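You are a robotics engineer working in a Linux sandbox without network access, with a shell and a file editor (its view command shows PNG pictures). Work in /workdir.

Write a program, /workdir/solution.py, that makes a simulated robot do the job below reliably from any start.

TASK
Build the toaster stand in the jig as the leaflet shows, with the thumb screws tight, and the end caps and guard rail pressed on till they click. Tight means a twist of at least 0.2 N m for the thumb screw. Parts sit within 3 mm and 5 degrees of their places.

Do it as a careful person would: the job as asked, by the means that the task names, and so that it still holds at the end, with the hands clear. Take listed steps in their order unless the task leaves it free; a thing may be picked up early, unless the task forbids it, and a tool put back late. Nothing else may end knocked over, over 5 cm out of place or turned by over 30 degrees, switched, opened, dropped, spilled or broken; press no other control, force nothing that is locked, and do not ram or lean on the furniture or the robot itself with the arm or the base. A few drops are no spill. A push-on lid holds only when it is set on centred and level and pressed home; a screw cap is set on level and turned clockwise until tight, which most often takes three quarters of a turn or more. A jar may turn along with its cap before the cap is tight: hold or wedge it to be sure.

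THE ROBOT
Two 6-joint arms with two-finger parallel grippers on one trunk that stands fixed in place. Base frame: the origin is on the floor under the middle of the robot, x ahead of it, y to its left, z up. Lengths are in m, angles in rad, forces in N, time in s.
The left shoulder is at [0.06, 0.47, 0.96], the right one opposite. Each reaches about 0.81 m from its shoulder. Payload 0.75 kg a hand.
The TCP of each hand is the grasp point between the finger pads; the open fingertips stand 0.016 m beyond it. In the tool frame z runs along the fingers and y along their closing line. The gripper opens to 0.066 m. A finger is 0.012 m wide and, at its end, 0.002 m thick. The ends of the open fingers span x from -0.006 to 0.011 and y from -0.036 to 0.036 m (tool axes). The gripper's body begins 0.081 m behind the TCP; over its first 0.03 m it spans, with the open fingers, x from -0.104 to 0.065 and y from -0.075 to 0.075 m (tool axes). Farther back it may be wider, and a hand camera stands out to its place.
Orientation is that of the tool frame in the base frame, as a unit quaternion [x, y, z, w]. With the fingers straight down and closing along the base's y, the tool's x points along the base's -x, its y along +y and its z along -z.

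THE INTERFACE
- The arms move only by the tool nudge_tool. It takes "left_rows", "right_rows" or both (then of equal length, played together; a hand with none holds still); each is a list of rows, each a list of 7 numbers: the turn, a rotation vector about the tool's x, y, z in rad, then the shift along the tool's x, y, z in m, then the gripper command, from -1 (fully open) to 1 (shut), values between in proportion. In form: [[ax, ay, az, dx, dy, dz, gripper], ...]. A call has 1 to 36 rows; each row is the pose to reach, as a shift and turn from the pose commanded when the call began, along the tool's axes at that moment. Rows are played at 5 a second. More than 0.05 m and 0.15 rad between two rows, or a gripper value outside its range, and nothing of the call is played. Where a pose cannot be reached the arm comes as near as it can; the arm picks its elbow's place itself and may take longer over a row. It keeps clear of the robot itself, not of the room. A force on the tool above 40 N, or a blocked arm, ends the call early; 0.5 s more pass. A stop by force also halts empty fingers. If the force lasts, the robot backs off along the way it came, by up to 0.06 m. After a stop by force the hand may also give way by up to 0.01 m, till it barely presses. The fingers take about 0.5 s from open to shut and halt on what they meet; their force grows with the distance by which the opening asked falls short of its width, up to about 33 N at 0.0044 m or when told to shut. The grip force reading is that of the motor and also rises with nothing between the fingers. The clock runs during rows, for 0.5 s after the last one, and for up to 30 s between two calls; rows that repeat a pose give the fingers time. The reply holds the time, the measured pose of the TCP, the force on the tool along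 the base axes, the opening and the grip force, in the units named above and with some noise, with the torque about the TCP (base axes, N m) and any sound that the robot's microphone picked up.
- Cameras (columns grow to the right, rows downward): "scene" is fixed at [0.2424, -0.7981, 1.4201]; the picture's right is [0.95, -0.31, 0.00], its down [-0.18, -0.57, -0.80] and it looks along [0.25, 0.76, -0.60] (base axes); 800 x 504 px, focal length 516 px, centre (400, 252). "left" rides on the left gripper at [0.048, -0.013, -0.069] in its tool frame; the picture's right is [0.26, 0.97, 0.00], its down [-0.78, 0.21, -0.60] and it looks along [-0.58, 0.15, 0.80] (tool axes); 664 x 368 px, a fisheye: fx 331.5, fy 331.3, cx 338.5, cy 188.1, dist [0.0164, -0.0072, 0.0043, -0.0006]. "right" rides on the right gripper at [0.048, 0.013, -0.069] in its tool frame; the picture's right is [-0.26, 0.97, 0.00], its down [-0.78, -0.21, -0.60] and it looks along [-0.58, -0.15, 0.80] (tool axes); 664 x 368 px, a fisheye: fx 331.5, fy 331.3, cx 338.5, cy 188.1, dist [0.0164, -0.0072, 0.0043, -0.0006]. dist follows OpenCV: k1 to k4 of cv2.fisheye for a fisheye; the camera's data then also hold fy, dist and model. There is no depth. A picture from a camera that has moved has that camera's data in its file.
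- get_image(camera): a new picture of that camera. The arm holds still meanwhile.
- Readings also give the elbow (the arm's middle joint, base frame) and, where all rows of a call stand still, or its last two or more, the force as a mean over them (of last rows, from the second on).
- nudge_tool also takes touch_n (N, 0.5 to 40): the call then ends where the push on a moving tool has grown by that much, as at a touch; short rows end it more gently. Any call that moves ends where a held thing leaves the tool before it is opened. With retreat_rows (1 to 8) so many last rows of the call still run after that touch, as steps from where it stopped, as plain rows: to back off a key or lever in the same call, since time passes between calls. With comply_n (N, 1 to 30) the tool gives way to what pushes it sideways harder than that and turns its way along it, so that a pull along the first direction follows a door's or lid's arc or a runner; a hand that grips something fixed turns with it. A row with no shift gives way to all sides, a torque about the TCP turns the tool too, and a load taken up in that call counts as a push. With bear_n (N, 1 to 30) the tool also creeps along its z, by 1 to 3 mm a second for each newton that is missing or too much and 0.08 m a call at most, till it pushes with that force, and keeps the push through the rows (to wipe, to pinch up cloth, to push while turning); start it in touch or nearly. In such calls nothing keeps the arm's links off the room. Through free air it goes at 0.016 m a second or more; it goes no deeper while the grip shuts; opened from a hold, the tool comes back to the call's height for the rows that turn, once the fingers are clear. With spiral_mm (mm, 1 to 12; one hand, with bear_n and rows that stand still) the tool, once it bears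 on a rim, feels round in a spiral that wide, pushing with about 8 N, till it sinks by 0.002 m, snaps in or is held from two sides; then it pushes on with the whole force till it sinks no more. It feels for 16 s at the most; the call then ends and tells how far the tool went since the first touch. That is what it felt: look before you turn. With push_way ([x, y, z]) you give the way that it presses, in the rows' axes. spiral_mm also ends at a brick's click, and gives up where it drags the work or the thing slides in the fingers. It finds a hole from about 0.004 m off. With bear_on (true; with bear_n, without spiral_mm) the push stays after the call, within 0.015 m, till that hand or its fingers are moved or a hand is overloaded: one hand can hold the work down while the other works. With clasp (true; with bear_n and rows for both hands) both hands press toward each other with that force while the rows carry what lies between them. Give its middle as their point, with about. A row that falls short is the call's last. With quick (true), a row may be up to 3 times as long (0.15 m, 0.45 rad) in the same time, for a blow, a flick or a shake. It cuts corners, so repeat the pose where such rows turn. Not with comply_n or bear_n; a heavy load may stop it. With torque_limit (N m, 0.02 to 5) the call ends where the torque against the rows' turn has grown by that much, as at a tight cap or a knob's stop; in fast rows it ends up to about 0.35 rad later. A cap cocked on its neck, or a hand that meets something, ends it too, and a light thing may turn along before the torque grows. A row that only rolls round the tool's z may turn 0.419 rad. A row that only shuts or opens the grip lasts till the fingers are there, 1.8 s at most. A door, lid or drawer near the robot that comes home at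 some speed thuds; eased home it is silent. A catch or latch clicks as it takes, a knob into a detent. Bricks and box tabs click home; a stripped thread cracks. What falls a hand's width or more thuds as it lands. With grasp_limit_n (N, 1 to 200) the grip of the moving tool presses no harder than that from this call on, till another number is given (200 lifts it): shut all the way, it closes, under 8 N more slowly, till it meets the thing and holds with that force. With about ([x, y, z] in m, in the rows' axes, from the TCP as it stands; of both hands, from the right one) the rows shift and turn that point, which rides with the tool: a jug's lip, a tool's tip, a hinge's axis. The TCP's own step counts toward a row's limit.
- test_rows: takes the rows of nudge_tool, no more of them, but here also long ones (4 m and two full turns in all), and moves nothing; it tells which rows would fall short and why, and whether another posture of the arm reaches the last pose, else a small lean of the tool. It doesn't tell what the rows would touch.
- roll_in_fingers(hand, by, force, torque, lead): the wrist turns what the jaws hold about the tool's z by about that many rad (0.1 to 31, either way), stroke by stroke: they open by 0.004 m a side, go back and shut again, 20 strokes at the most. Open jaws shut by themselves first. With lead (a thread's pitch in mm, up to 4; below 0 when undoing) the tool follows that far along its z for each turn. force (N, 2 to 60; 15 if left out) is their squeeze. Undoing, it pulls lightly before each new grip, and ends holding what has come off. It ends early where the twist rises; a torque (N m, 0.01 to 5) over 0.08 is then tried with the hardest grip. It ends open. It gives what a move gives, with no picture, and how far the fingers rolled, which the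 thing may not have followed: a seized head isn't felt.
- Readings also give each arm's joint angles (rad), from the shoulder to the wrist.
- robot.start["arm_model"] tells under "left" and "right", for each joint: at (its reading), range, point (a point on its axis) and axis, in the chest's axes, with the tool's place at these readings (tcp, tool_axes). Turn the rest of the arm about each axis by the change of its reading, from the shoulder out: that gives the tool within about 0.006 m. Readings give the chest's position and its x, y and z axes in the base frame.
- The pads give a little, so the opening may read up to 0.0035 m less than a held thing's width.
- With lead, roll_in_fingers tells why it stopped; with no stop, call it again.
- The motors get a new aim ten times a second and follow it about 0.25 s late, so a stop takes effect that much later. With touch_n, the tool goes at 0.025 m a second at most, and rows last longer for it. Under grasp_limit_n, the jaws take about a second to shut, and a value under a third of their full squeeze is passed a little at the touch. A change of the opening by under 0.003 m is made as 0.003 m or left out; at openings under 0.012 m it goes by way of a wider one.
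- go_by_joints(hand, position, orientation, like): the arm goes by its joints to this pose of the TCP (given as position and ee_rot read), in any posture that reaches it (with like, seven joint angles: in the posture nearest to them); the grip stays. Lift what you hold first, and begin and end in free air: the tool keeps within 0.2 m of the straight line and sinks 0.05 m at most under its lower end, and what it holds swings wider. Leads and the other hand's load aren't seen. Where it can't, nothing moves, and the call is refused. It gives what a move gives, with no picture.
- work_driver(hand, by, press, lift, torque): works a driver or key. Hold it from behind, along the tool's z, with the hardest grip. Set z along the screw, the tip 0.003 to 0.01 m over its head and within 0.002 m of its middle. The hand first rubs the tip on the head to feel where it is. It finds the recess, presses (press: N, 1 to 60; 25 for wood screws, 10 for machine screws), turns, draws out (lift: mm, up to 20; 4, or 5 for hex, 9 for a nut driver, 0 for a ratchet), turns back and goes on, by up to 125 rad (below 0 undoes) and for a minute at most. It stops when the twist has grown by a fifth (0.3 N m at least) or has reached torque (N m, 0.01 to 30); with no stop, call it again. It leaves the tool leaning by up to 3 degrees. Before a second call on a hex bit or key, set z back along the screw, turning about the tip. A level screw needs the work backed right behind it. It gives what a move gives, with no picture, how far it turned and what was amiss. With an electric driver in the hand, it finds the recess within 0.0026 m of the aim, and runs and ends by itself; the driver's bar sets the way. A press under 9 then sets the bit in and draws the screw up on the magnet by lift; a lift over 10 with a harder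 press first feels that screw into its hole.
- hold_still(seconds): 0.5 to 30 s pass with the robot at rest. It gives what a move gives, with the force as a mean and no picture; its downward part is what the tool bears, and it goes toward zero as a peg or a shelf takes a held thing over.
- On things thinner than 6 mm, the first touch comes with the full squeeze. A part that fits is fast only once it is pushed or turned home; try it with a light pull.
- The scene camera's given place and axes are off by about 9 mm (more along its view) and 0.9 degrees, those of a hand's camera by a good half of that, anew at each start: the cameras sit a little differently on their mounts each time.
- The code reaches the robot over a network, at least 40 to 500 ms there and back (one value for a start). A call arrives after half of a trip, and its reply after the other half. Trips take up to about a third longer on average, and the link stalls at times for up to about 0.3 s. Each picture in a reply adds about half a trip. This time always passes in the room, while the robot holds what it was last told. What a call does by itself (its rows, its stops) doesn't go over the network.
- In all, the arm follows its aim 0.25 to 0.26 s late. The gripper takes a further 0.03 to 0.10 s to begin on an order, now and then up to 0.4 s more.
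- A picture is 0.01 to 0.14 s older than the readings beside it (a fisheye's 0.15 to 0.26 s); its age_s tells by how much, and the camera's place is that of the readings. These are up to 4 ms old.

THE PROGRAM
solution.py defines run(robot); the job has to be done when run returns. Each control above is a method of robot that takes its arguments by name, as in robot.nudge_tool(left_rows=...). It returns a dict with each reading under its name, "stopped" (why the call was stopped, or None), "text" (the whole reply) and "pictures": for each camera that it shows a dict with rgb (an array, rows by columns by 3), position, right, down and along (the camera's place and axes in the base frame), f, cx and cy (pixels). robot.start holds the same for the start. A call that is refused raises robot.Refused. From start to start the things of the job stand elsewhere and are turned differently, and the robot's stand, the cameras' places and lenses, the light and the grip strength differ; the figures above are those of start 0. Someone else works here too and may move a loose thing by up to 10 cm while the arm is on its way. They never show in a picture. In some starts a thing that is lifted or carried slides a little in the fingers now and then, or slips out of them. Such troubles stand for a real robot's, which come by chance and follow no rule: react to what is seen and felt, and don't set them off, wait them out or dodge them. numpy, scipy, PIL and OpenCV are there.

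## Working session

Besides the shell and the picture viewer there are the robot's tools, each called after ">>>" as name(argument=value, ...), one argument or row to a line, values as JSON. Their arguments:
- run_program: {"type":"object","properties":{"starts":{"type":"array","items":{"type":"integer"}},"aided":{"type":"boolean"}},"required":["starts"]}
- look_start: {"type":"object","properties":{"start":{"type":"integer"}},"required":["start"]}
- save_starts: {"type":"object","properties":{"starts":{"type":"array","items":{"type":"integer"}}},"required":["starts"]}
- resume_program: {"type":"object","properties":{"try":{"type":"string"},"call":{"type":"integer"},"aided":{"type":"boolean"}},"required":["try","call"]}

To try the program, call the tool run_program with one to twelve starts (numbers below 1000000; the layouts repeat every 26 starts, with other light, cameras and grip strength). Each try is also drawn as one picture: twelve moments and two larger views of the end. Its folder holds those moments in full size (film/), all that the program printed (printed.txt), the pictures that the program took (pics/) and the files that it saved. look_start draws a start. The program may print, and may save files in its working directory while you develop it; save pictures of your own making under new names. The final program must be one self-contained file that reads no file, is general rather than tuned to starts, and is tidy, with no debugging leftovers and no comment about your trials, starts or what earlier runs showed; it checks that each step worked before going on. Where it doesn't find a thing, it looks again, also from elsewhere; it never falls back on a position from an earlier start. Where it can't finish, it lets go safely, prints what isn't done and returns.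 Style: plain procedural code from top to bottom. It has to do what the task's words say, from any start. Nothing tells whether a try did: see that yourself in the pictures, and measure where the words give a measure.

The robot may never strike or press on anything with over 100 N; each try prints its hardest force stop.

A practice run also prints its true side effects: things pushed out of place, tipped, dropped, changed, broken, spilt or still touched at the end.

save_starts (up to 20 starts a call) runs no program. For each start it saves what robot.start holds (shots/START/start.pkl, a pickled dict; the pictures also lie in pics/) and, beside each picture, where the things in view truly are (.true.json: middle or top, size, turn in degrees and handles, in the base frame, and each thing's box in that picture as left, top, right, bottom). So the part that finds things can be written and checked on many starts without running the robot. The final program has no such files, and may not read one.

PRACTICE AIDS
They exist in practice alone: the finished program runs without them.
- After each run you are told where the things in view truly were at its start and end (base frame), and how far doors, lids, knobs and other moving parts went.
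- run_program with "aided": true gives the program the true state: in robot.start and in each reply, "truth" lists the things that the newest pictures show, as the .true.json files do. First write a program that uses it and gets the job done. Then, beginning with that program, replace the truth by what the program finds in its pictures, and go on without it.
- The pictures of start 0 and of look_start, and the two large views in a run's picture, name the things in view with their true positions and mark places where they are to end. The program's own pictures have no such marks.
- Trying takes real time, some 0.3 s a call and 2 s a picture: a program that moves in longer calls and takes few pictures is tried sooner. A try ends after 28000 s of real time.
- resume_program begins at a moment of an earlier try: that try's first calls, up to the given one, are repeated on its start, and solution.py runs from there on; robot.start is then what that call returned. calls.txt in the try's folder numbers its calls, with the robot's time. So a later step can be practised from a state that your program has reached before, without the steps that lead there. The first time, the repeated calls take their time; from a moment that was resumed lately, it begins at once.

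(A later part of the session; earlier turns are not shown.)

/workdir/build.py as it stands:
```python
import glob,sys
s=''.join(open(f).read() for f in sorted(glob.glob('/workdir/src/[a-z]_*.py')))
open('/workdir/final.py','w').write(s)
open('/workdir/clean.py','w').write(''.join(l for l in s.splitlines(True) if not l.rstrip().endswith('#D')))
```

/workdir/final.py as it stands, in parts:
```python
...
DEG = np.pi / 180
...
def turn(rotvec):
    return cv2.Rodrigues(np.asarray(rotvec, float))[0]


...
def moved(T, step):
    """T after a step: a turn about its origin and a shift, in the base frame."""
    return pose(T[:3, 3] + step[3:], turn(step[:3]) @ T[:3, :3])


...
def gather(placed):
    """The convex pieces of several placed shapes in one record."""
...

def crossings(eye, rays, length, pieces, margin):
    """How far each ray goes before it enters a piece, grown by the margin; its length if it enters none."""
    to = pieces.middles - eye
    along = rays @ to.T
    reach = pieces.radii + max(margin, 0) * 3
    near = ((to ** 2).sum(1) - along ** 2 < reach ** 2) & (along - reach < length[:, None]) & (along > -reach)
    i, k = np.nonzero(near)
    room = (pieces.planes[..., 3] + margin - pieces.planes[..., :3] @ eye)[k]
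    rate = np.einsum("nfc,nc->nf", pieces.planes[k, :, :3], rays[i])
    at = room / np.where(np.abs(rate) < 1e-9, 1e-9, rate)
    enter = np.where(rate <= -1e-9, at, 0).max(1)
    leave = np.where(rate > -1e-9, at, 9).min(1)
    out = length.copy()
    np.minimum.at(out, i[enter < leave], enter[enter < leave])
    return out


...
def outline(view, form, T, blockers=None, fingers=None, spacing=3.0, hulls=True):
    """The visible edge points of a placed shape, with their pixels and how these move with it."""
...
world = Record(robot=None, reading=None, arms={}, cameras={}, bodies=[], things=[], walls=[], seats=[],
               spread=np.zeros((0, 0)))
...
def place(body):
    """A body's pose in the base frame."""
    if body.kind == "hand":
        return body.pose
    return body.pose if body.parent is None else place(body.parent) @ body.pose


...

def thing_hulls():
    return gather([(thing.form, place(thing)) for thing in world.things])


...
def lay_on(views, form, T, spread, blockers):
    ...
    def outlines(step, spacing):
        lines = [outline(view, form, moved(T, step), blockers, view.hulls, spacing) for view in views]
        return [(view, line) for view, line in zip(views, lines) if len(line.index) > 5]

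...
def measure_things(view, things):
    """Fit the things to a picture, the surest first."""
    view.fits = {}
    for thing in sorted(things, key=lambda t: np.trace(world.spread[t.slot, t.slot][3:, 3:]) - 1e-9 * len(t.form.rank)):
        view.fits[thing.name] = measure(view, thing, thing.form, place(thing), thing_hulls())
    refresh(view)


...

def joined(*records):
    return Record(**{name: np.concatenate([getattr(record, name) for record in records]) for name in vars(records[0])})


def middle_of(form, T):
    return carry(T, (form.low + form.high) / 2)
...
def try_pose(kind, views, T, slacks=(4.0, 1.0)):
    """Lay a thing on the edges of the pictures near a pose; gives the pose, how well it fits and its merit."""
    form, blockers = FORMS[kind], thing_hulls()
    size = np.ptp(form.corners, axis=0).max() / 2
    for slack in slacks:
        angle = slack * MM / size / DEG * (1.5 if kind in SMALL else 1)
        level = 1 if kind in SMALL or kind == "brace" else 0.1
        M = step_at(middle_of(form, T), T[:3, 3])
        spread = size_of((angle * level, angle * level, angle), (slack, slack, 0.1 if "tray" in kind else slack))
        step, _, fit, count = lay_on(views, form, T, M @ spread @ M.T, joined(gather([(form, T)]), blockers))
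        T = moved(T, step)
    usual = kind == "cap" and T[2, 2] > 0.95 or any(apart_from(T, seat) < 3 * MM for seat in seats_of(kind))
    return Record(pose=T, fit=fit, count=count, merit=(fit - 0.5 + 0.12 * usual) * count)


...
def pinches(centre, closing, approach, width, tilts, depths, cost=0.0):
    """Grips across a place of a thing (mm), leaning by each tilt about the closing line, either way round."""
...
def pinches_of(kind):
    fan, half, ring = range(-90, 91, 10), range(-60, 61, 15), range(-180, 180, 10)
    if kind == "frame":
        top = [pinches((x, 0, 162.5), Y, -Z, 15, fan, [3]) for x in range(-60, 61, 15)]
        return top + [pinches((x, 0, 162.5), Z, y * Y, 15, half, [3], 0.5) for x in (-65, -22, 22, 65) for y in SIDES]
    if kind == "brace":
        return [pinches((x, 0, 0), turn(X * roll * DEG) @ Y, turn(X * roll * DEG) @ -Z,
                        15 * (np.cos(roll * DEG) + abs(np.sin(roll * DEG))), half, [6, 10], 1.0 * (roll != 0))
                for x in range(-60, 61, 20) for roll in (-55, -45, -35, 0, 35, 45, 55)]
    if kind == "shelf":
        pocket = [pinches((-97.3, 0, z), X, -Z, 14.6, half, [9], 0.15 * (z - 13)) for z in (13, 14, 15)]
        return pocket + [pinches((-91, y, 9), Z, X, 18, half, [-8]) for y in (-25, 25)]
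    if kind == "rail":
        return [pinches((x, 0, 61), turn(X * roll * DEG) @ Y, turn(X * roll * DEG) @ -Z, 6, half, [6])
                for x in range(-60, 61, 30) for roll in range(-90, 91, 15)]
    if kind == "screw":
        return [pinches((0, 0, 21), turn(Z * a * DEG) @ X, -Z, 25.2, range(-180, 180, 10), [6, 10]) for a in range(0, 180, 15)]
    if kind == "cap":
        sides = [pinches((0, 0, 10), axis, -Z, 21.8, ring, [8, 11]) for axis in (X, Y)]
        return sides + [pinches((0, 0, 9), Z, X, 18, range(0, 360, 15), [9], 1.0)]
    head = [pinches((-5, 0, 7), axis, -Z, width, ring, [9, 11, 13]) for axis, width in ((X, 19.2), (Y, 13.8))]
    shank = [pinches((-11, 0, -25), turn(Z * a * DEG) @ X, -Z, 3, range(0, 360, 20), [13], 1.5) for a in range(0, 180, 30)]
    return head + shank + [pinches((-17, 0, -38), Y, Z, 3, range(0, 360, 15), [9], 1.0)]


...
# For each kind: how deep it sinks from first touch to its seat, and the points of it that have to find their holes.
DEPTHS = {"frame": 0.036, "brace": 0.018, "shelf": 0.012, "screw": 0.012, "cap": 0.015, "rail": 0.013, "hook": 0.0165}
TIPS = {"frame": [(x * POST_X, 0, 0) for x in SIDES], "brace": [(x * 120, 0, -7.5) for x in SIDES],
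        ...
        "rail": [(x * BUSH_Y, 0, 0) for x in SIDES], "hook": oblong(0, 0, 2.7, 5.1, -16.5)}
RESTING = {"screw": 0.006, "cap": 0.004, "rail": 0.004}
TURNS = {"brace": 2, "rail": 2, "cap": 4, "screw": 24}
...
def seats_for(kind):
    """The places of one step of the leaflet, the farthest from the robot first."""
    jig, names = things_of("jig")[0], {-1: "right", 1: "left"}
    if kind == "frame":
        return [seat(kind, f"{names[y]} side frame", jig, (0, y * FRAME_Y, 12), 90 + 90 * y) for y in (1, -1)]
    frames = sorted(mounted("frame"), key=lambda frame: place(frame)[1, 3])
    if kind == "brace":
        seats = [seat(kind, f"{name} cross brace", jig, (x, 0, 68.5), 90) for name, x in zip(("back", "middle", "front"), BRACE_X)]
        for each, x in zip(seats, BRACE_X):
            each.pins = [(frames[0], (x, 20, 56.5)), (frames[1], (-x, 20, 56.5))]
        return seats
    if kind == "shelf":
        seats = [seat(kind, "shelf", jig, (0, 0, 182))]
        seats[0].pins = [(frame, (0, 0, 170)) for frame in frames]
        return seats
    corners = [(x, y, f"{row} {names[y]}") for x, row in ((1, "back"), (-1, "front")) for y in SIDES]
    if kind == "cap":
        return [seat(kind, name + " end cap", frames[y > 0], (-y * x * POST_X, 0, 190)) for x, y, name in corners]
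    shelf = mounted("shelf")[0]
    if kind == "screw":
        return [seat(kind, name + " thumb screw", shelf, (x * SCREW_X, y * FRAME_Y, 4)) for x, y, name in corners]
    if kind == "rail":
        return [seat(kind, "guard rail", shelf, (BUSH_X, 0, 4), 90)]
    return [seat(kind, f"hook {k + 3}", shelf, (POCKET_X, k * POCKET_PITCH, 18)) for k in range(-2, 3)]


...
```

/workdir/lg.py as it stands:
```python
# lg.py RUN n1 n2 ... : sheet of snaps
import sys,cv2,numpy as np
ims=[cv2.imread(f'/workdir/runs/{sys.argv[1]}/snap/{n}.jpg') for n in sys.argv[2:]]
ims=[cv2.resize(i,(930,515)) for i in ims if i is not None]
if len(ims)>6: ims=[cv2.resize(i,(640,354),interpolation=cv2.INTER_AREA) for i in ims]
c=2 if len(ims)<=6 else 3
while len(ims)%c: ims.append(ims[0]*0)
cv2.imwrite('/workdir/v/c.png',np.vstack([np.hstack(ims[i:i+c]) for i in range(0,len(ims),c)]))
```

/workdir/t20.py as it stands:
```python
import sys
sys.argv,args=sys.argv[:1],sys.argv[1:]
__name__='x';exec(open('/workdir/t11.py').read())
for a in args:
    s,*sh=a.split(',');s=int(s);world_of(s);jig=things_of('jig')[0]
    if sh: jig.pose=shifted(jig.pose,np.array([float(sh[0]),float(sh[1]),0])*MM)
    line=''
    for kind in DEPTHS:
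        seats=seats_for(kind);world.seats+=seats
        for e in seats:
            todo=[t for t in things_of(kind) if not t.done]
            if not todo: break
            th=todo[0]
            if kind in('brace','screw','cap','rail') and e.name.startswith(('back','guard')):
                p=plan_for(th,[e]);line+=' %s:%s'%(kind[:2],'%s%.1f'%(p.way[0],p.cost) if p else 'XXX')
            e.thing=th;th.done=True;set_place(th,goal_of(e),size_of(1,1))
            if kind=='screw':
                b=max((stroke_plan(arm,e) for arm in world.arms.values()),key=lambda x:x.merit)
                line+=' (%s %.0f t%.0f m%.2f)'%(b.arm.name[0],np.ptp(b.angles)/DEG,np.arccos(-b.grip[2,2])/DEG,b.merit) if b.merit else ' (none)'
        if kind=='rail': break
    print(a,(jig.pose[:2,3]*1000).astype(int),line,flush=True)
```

```bash
cd /workdir && grep -v bring runs/031_start10/log.txt | sed 's/T\*10 \[[^]]*\]//;s/ ff .*//'; cut -c1-300 runs/031_start10/printed.txt | grep -v 'left_\|chest\|elbow\|angles\|_rot\|position'
```

```text
417 417/1 PLAN cap 3 direct 2.19 r t40 az90 m9 [ 0 -9 16] -> r t40 az1 m9 [ 0 -9 16] back right end cap
420 424/2 pre-grasp cap 3 (0.00 0) 
422 426/2 near (0.00 0) 
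424 428/2 shut 20.7 of 21.8
425 431/2 lifted 20.7 miss [3.4 0.3 -5.2 -7.7 -4.1 10.3]
426 432/2 held (0.98 8) [0.0 0.0 0.0 0.0 0.0 0.0] op 20.7 
426 432/2 None
426 432/2 PLAN cap 3 direct 1.75 r t40 az90 m5 [ 0 -9 16] -> r t40 az1 m9 [ 0 -9 16] back right end cap
430 446/3 held (0.97 27) [-0.0 -1.1 -0.0 0.5 -0.4 3.5] op 20.7 
430 446/3 doubt 1.16
430 446/3 doubt 1.16
430 446/3 doubt 1.16
430 446/3 CK hover
432 448/3 h 17 is 17.1 p [648.1 -377.2 977.6] F [0.9 0.4 2.0]  op 20.7
433 450/3 h 15 is 15.2 p [648.0 -377.3 975.7] F [3.5 1.0 4.7]  op 20.7
434 451/3 h 13 is 14.4 p [647.9 -377.5 974.9] F [2.7 0.0 5.6]  op 20.7
435 452/3 h 11 is 13.5 p [648.4 -377.3 974.0] F [2.5 -0.1 5.0]  op 20.7
436 454/3 h 9 is 11.0 p [647.6 -376.9 971.4] F [-3.6 -0.8 3.8]  op 20.7
437 458/3 h 7 is 10.7 p [647.8 -376.8 971.1] F [-3.4 1.0 5.9]  op 20.7
438 459/3 (0.87 96) 9.47 
438 459/3 CK down
439 464/3 cap F 4 moved [-0.8 -0.1 -4.9] p [646.8 -376.9 966.1] F [5.8 1.6 7.0]  op 20.7
440 468/3 cap F 7 moved [-1.5 -0.3 -4.5] p [646.1 -377.1 966.5] F [8.3 0.5 -1.5]  op 20.7
441 472/3 cap F 10 moved [-1.4 -0.4 -4.9] p [646.1 -377.2 966.1] F [11.6 2.1 4.7]  op 20.7
442 475/3 cap F 13 moved [-1.4 -0.4 -5.0] p [646.2 -377.3 966.0] F [8.2 0.8 7.0]  op 20.7
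443 479/3 cap F 16 moved [-1.5 -0.5 -4.9] p [646.0 -377.3 966.1] F [13.8 2.8 11.4]  op 20.7
444 483/3 cap F 19 moved [-1.6 -0.5 -4.9] p [646.0 -377.3 966.1] F [14.9 1.9 13.8]  op 20.7
445 487/3 !! nudge_tool None (heard: snap)
445 487/3 cap F 22 moved [-1.3 -0.3 -6.1] p [646.3 -377.1 964.9] F [25.3 4.7 19.8]  op 20.7
446 490/3 eased p [646.4 -376.8 965.0] F [4.1 0.1 3.3]  op 20.7
450 497/3 seen (0.93 51) [-1.1 0.5 -0.2 -0.0 0.5 4.7] 
452 499/3 seen (0.94 82) [-1.0 0.3 -0.3 0.8 0.9 4.2] 
452 500/4 PLAN rail 1 hand over 1.98 l t33 az-118 m9 [64  3 65] -> r t47 az-20 m9 [ 1 -5 66] guard rail
454 503/4 pre-grasp rail 1 (0.78 111) 
458 507/4 near (0.72 148) 
460 509/4 shut 2.70 of 6.00
461 510/4 lifted 2.50 miss [0.2 2.8 1.7 1.5 -1.6 -3.5]
462 512/5 held (0.79 26) [0.0 0.0 0.0 0.0 0.0 0.0] op 2.5 
462 512/5 None
462 512/5 PLAN rail 1 hand over 1.90 l t34 az-118 m5 [63  2 63] -> r t47 az-20 m9 [-4 -4 65] guard rail
464 516/5 held (0.93 29) [0.1 -0.3 -0.4 0.4 0.3 -0.9] op 2.5 
466 521/6 pre-grasp rail 1 (0.88 102) 
468 524/6 near (0.85 189) 
470 526/6 shut 3.00 of 6.00
474 532/6 held (0.95 20) [0.0 0.0 0.0 0.0 0.0 0.0] op 3.0 
474 532/6 None
474 532/6 PLAN rail 1 direct 0.41 r t48 az93 m5 [-4 -2 64] -> r t47 az-21 m9 [-4 -2 64] guard rail
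476 538/7 held (0.93 19) [0.0 0.1 -0.0 0.3 -0.4 -1.1] op 2.9 
476 538/7 doubt 4.25
478 543/7 observer (0.78 23) (0.82 350) [0.1 -0.4 -0.0 0.8 -0.3 -1.5] op 2.9 
478 543/7 doubt 2.92
480 548/7 observer (0.85 88) (0.75 293) [0.8 0.1 0.2 1.8 -0.5 -0.5] op 2.9 
480 548/7 doubt 1.34
483 557/7 observer (0.81 72) (0.77 475) [0.8 0.3 0.1 1.4 -0.4 -0.4] op 2.9 
483 557/7 CK hover
487 563/7 h 15 is 12.0 p [630.1 -231.5 1001.5] F [18.3 12.0 1.6]  op 2.90
488 566/7 h 13 is 11.7 p [630.0 -231.6 1001.2] F [15.0 9.0 0.7]  op 2.90
489 569/7 h 11 is 10.4 p [630.4 -231.7 999.9] F [5.2 2.9 2.9]  op 2.90
490 571/7 h 9 is 9.6 p [629.9 -232.0 999.1] F [3.3 2.9 3.9]  op 3.00
491 573/7 h 7 is 6.5 p [629.6 -231.9 996.0] F [1.2 0.9 2.2]  op 2.90
492 576/7 h 5 is 5.5 p [629.9 -231.6 995.0] F [3.1 3.5 3.1]  op 2.90
493 579/7 h 3 is 4.7 p [630.1 -232.1 994.2] F [3.6 2.2 3.8]  op 2.90
494 582/7 h 1 is 2.7 p [630.3 -231.7 992.2] F [-6.4 -4.5 1.8]  op 2.90
495 586/7 h -1 is 2.3 p [630.7 -231.7 991.8] F [5.2 3.1 4.7]  op 2.90
496 587/7 (0.96 37) 2.18 
496 587/7 CK down
497 592/7 rail F 4 moved [-0.0 0.3 -2.8] p [630.6 -231.4 988.9] F [-1.3 -2.3 4.4]  op 2.70
498 596/7 rail F 7 moved [-0.8 0.2 -2.8] p [629.7 -231.6 988.8] F [-5.9 -5.1 4.3]  op 2.50
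499 599/7 !! nudge_tool None (heard: snap)
499 599/7 rail F 10 moved [-0.6 -0.1 -3.7] p [630.0 -231.8 987.9] F [1.2 -1.9 8.9]  op 2.50
500 602/7 eased p [631.3 -231.5 987.9] F [11.5 5.9 3.8]  op 2.50
504 608/8 seen (0.91 39) [-1.5 -0.3 0.1 1.5 -1.2 -0.9] 
506 610/8 seen (0.90 85) [-0.8 0.8 -0.5 1.4 -0.8 -1.5] 
506 610/8 CK end
time: 1120.8
right_force: [24.9, 4.9, 20.6]
right_mean force: [25.32, 4.73, 19.83]
right_wrist_torque: [-0.28, 0.13, 0.0]
right_opening: 0.0207
right_finger_force: 33.0
right joints allow a turn about the tool's z of: [5.76, -0.175]
heard: snap
time: 1226.0
right_force: [2.5, -1.4, 8.5]
right_mean force: [1.24, -1.88, 8.88]
right_wrist_torque: [-0.23, 0.28, -0.13]
right_opening: 0.0025
right_finger_force: 32.8
right joints allow a turn about the tool's z of: [3.491, -2.443]
heard: snap
```

```bash
cd /workdir
python lg.py 031_start10 420 422 426 430 438 452 476 496 506
```

```text
(no output)
```

View /workdir/v/c.png

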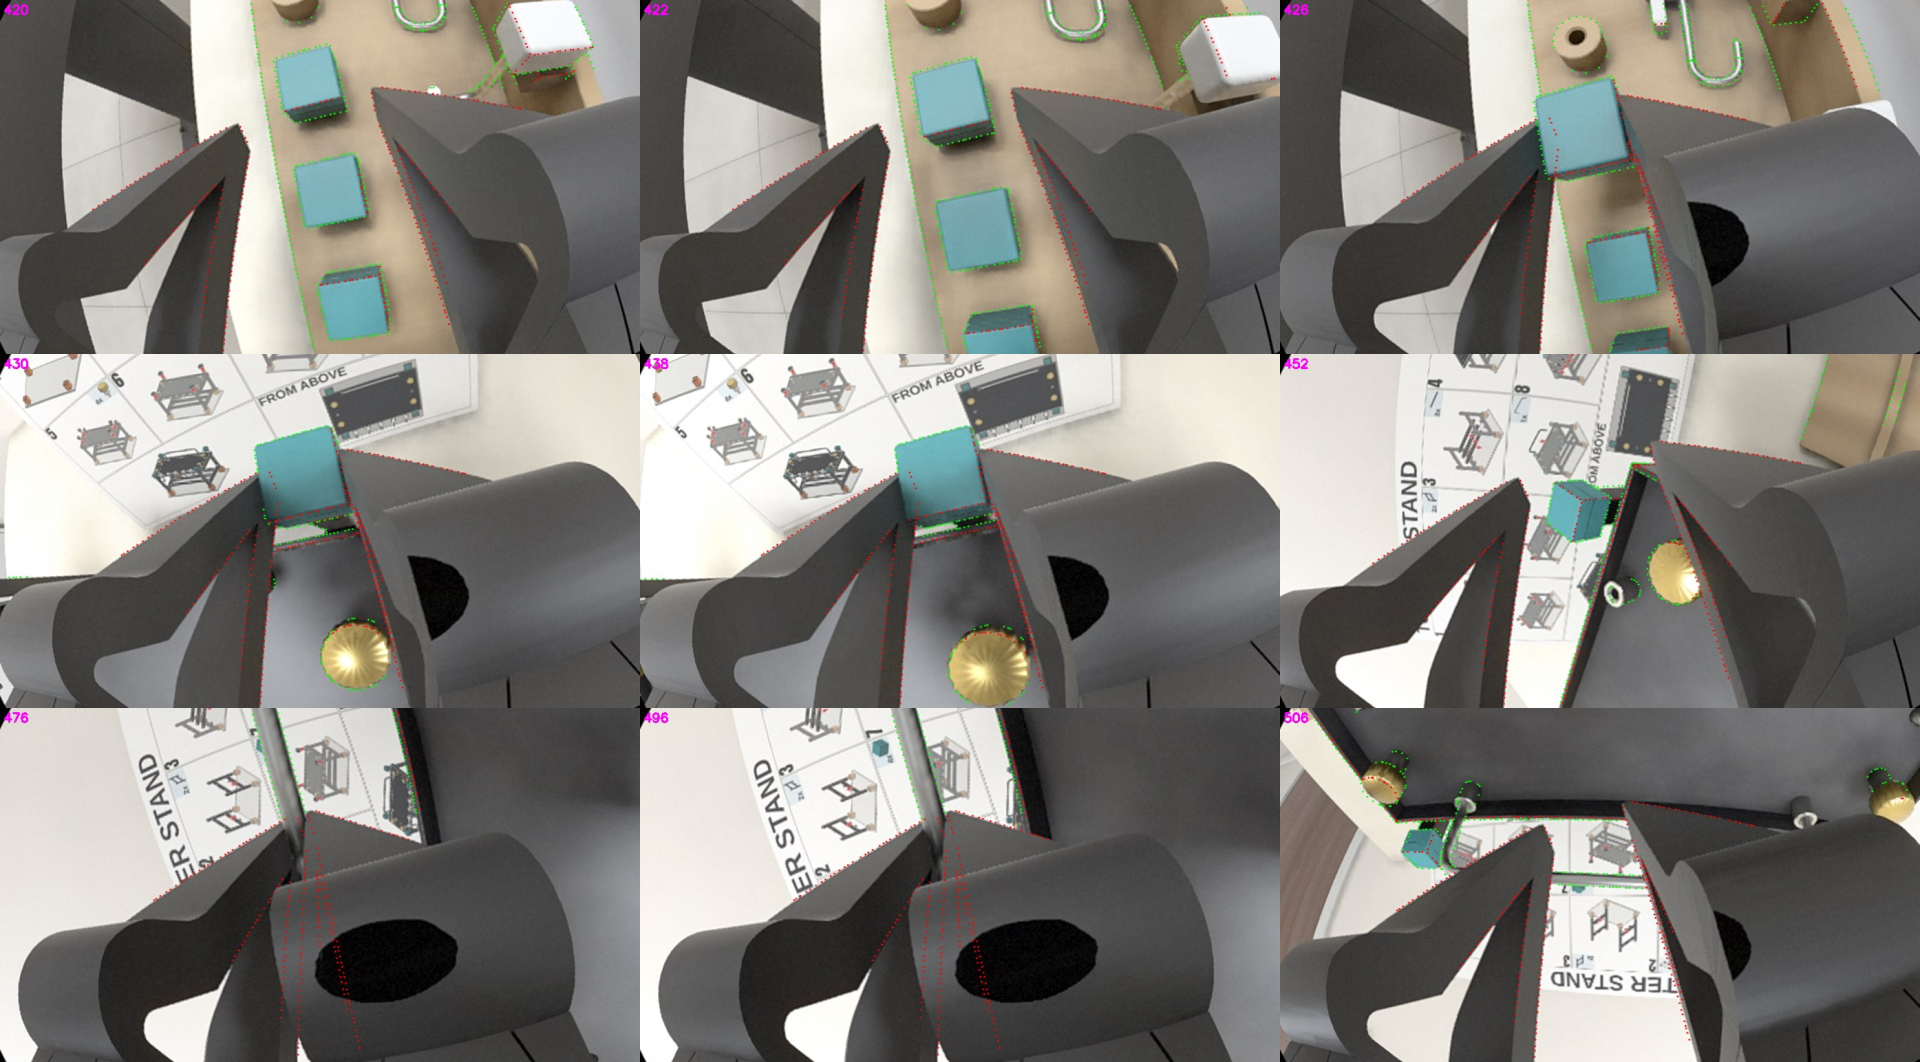

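```bash
cd /workdir && cp -r src src_bak1 && python - <<'EOF'
def sub(p,a,b,n=1):
    p='src/'+p+'.py';s=open(p).read();assert s.count(a)>=1,(p,a);open(p,'w').write(s.replace(a,b))
sub('e_world','''def thing_hulls():
    return gather([(thing.form, place(thing)) for thing in world.things])
''','''def thing_hulls(skip=None):
    return gather([(thing.form, place(thing)) for thing in world.things if thing is not skip])
''')
sub('e_world','''        lines = [outline(view, form, moved(T, step), blockers, view.hulls, spacing) for view in views]
''','''        pieces = blockers and joined(gather([(form, moved(T, step))]), blockers)
        lines = [outline(view, form, moved(T, step), pieces, view.hulls, spacing) for view in views]
''')
sub('e_world',"place(thing), thing_hulls())","place(thing), thing_hulls(thing))")
sub('i_find',"place(thing), thing_hulls())","place(thing), thing_hulls(thing))")
sub('i_find',"M @ spread @ M.T, joined(gather([(form, T)]), blockers))","M @ spread @ M.T, blockers)")
j='''def joined(*records):
    return Record(**{name: np.concatenate([getattr(record, name) for record in records]) for name in vars(records[0])})


'''
sub('i_find',j,'')
sub('a_base','def crossings(',j+'def crossings(')
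sub('k_seats','"cap": 0.015','"cap": 0.01')
sub('k_seats','POST_X, 0, 190)','POST_X, 0, 195)')
sub('k_seats','RESTING = {"screw": 0.006, "cap": 0.004, "rail": 0.004}','RESTING = {"screw": 0.006, "cap": 0.001, "rail": 0.001}')
sub('j_grasp','''        sides = [pinches((0, 0, 10), axis, -Z, 21.8, ring, [8, 11]) for axis in (X, Y)]
        return sides + [''','''        sides = [pinches((0, 0, 10), axis, -Z, 21.8, ring, [8, 11]) for axis in (X, Y)]
        corners = [pinches((0, 0, z), turn(Z * a * DEG) @ X, -Z, 30.4, range(-85, 86, 5), [7, 11], 0.8 + 0.05 * (z + abs(a % 90 - 45)))
                   for a in (35, 45, 55, 125, 135, 145) for z in (10, 14)]
        return sides + corners + [''')
EOF
python build.py; python t20.py 10 1 0 2 8 8,-25,30 17 17,0,-22 > /tmp/a.txt 2>&1 & python t20.py 12 12,-25,-22 19,-25,30 19,-25,-22 14 3 16 > /tmp/b.txt 2>&1; wait; cat /tmp/a.txt /tmp/b.txt
```

```text
10 [ 553 -240]  br:d1.9 sc:d0.7 (r 84 t0 m1.57) sc:d0.8 (r 60 t45 m0.98) (r 84 t15 m2.12) (r 60 t35 m1.39) ca:d2.4 ca:d5.3 ra:h1.9
1 [553 -40]  br:d6.7 sc:d0.7 (r 114 t30 m1.22) sc:d0.7 (l 96 t45 m0.96) (r 84 t5 m1.75) (l 48 t35 m1.34) ca:d2.9 ca:p4.9 ra:d0.8
0 [603 -40]  br:XXX sc:d1.0 (r 90 t40 m0.98) sc:d1.2 (l 72 t50 m0.70) (r 120 t20 m1.33) (l 114 t35 m1.17) ca:d3.5 ca:d5.3 ra:d1.6
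2 [603 -90]  br:d6.9 sc:d0.8 (r 102 t35 m1.11) sc:d1.6 (l 42 t50 m0.45) (r 66 t20 m1.39) (l 96 t45 m0.94) ca:d3.2 ca:h13.0 ra:h2.2
8 [ 603 -140]  br:d6.0 sc:d0.8 (r 120 t35 m1.21) sc:d2.5 (r 42 t60 m0.36) (r 84 t0 m1.81) (r 60 t45 m0.89) ca:d2.2 ca:XXX ra:h2.1
8,-25,30 [ 578 -110]  br:d6.0 sc:d0.6 (r 120 t30 m1.26) sc:d1.4 (l 54 t50 m0.51) (r 84 t0 m1.97) (l 102 t45 m0.97) ca:d2.1 ca:p8.9 ra:h2.0
17 [ 603 -190]  br:d5.9 sc:d0.8 (r 120 t30 m1.26) sc:d1.5 (r 48 t55 m0.63) (r 84 t0 m2.01) (r 66 t40 m1.03) ca:d2.1 ca:p8.5 ra:h2.0
17,0,-22 [ 603 -212]  br:d5.8 sc:d0.8 (r 120 t25 m1.29) sc:d1.3 (r 48 t55 m0.68) (r 84 t0 m2.06) (r 66 t40 m1.10) ca:d2.2 ca:d5.7 ra:h1.9
12 [ 653 -190]  br:d6.7 sc:d1.4 (r 96 t40 m1.04) sc:d2.8 (r 30 t60 m0.26) (r 120 t20 m1.34) (r 60 t45 m0.77) ca:d3.4 ca:XXX ra:h2.2
12,-25,-22 [ 628 -212]  br:d6.0 sc:d0.9 (r 120 t40 m1.16) sc:d1.9 (r 48 t55 m0.56) (r 84 t0 m1.75) (r 72 t45 m0.97) ca:d2.9 ca:XXX ra:h1.9
19,-25,30 [ 628 -110]  br:d7.7 sc:d1.1 (r 96 t40 m1.03) sc:d2.6 (l 18 t60 m0.20) (r 120 t20 m1.34) (l 72 t45 m0.70) ca:d3.4 ca:XXX ra:h2.1
19,-25,-22 [ 628 -162]  br:d6.2 sc:d1.0 (r 102 t35 m1.11) sc:d2.6 (r 36 t60 m0.31) (r 90 t0 m1.47) (r 54 t45 m0.83) ca:d3.3 ca:XXX ra:h2.1
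14 [ 553 -140]  br:d5.9 sc:d0.7 (r 120 t20 m1.34) sc:d1.4 (r 54 t55 m0.73) (r 84 t5 m2.12) (r 72 t40 m1.13) ca:d2.1 ca:p6.9 ra:h2.1
3 [ 573 -189]  br:d5.9 sc:d0.7 (r 120 t20 m1.32) sc:d1.0 (r 54 t50 m0.77) (r 90 t0 m2.17) (r 72 t40 m1.18) ca:d3.1 ca:p8.6 ra:h2.1
16 [ 603 -240]  br:d5.9 sc:d0.8 (r 120 t25 m1.29) sc:d1.0 (r 48 t50 m0.77) (r 84 t0 m2.09) (r 78 t35 m1.16) ca:d3.1 ca:d5.9 ra:h1.9
```

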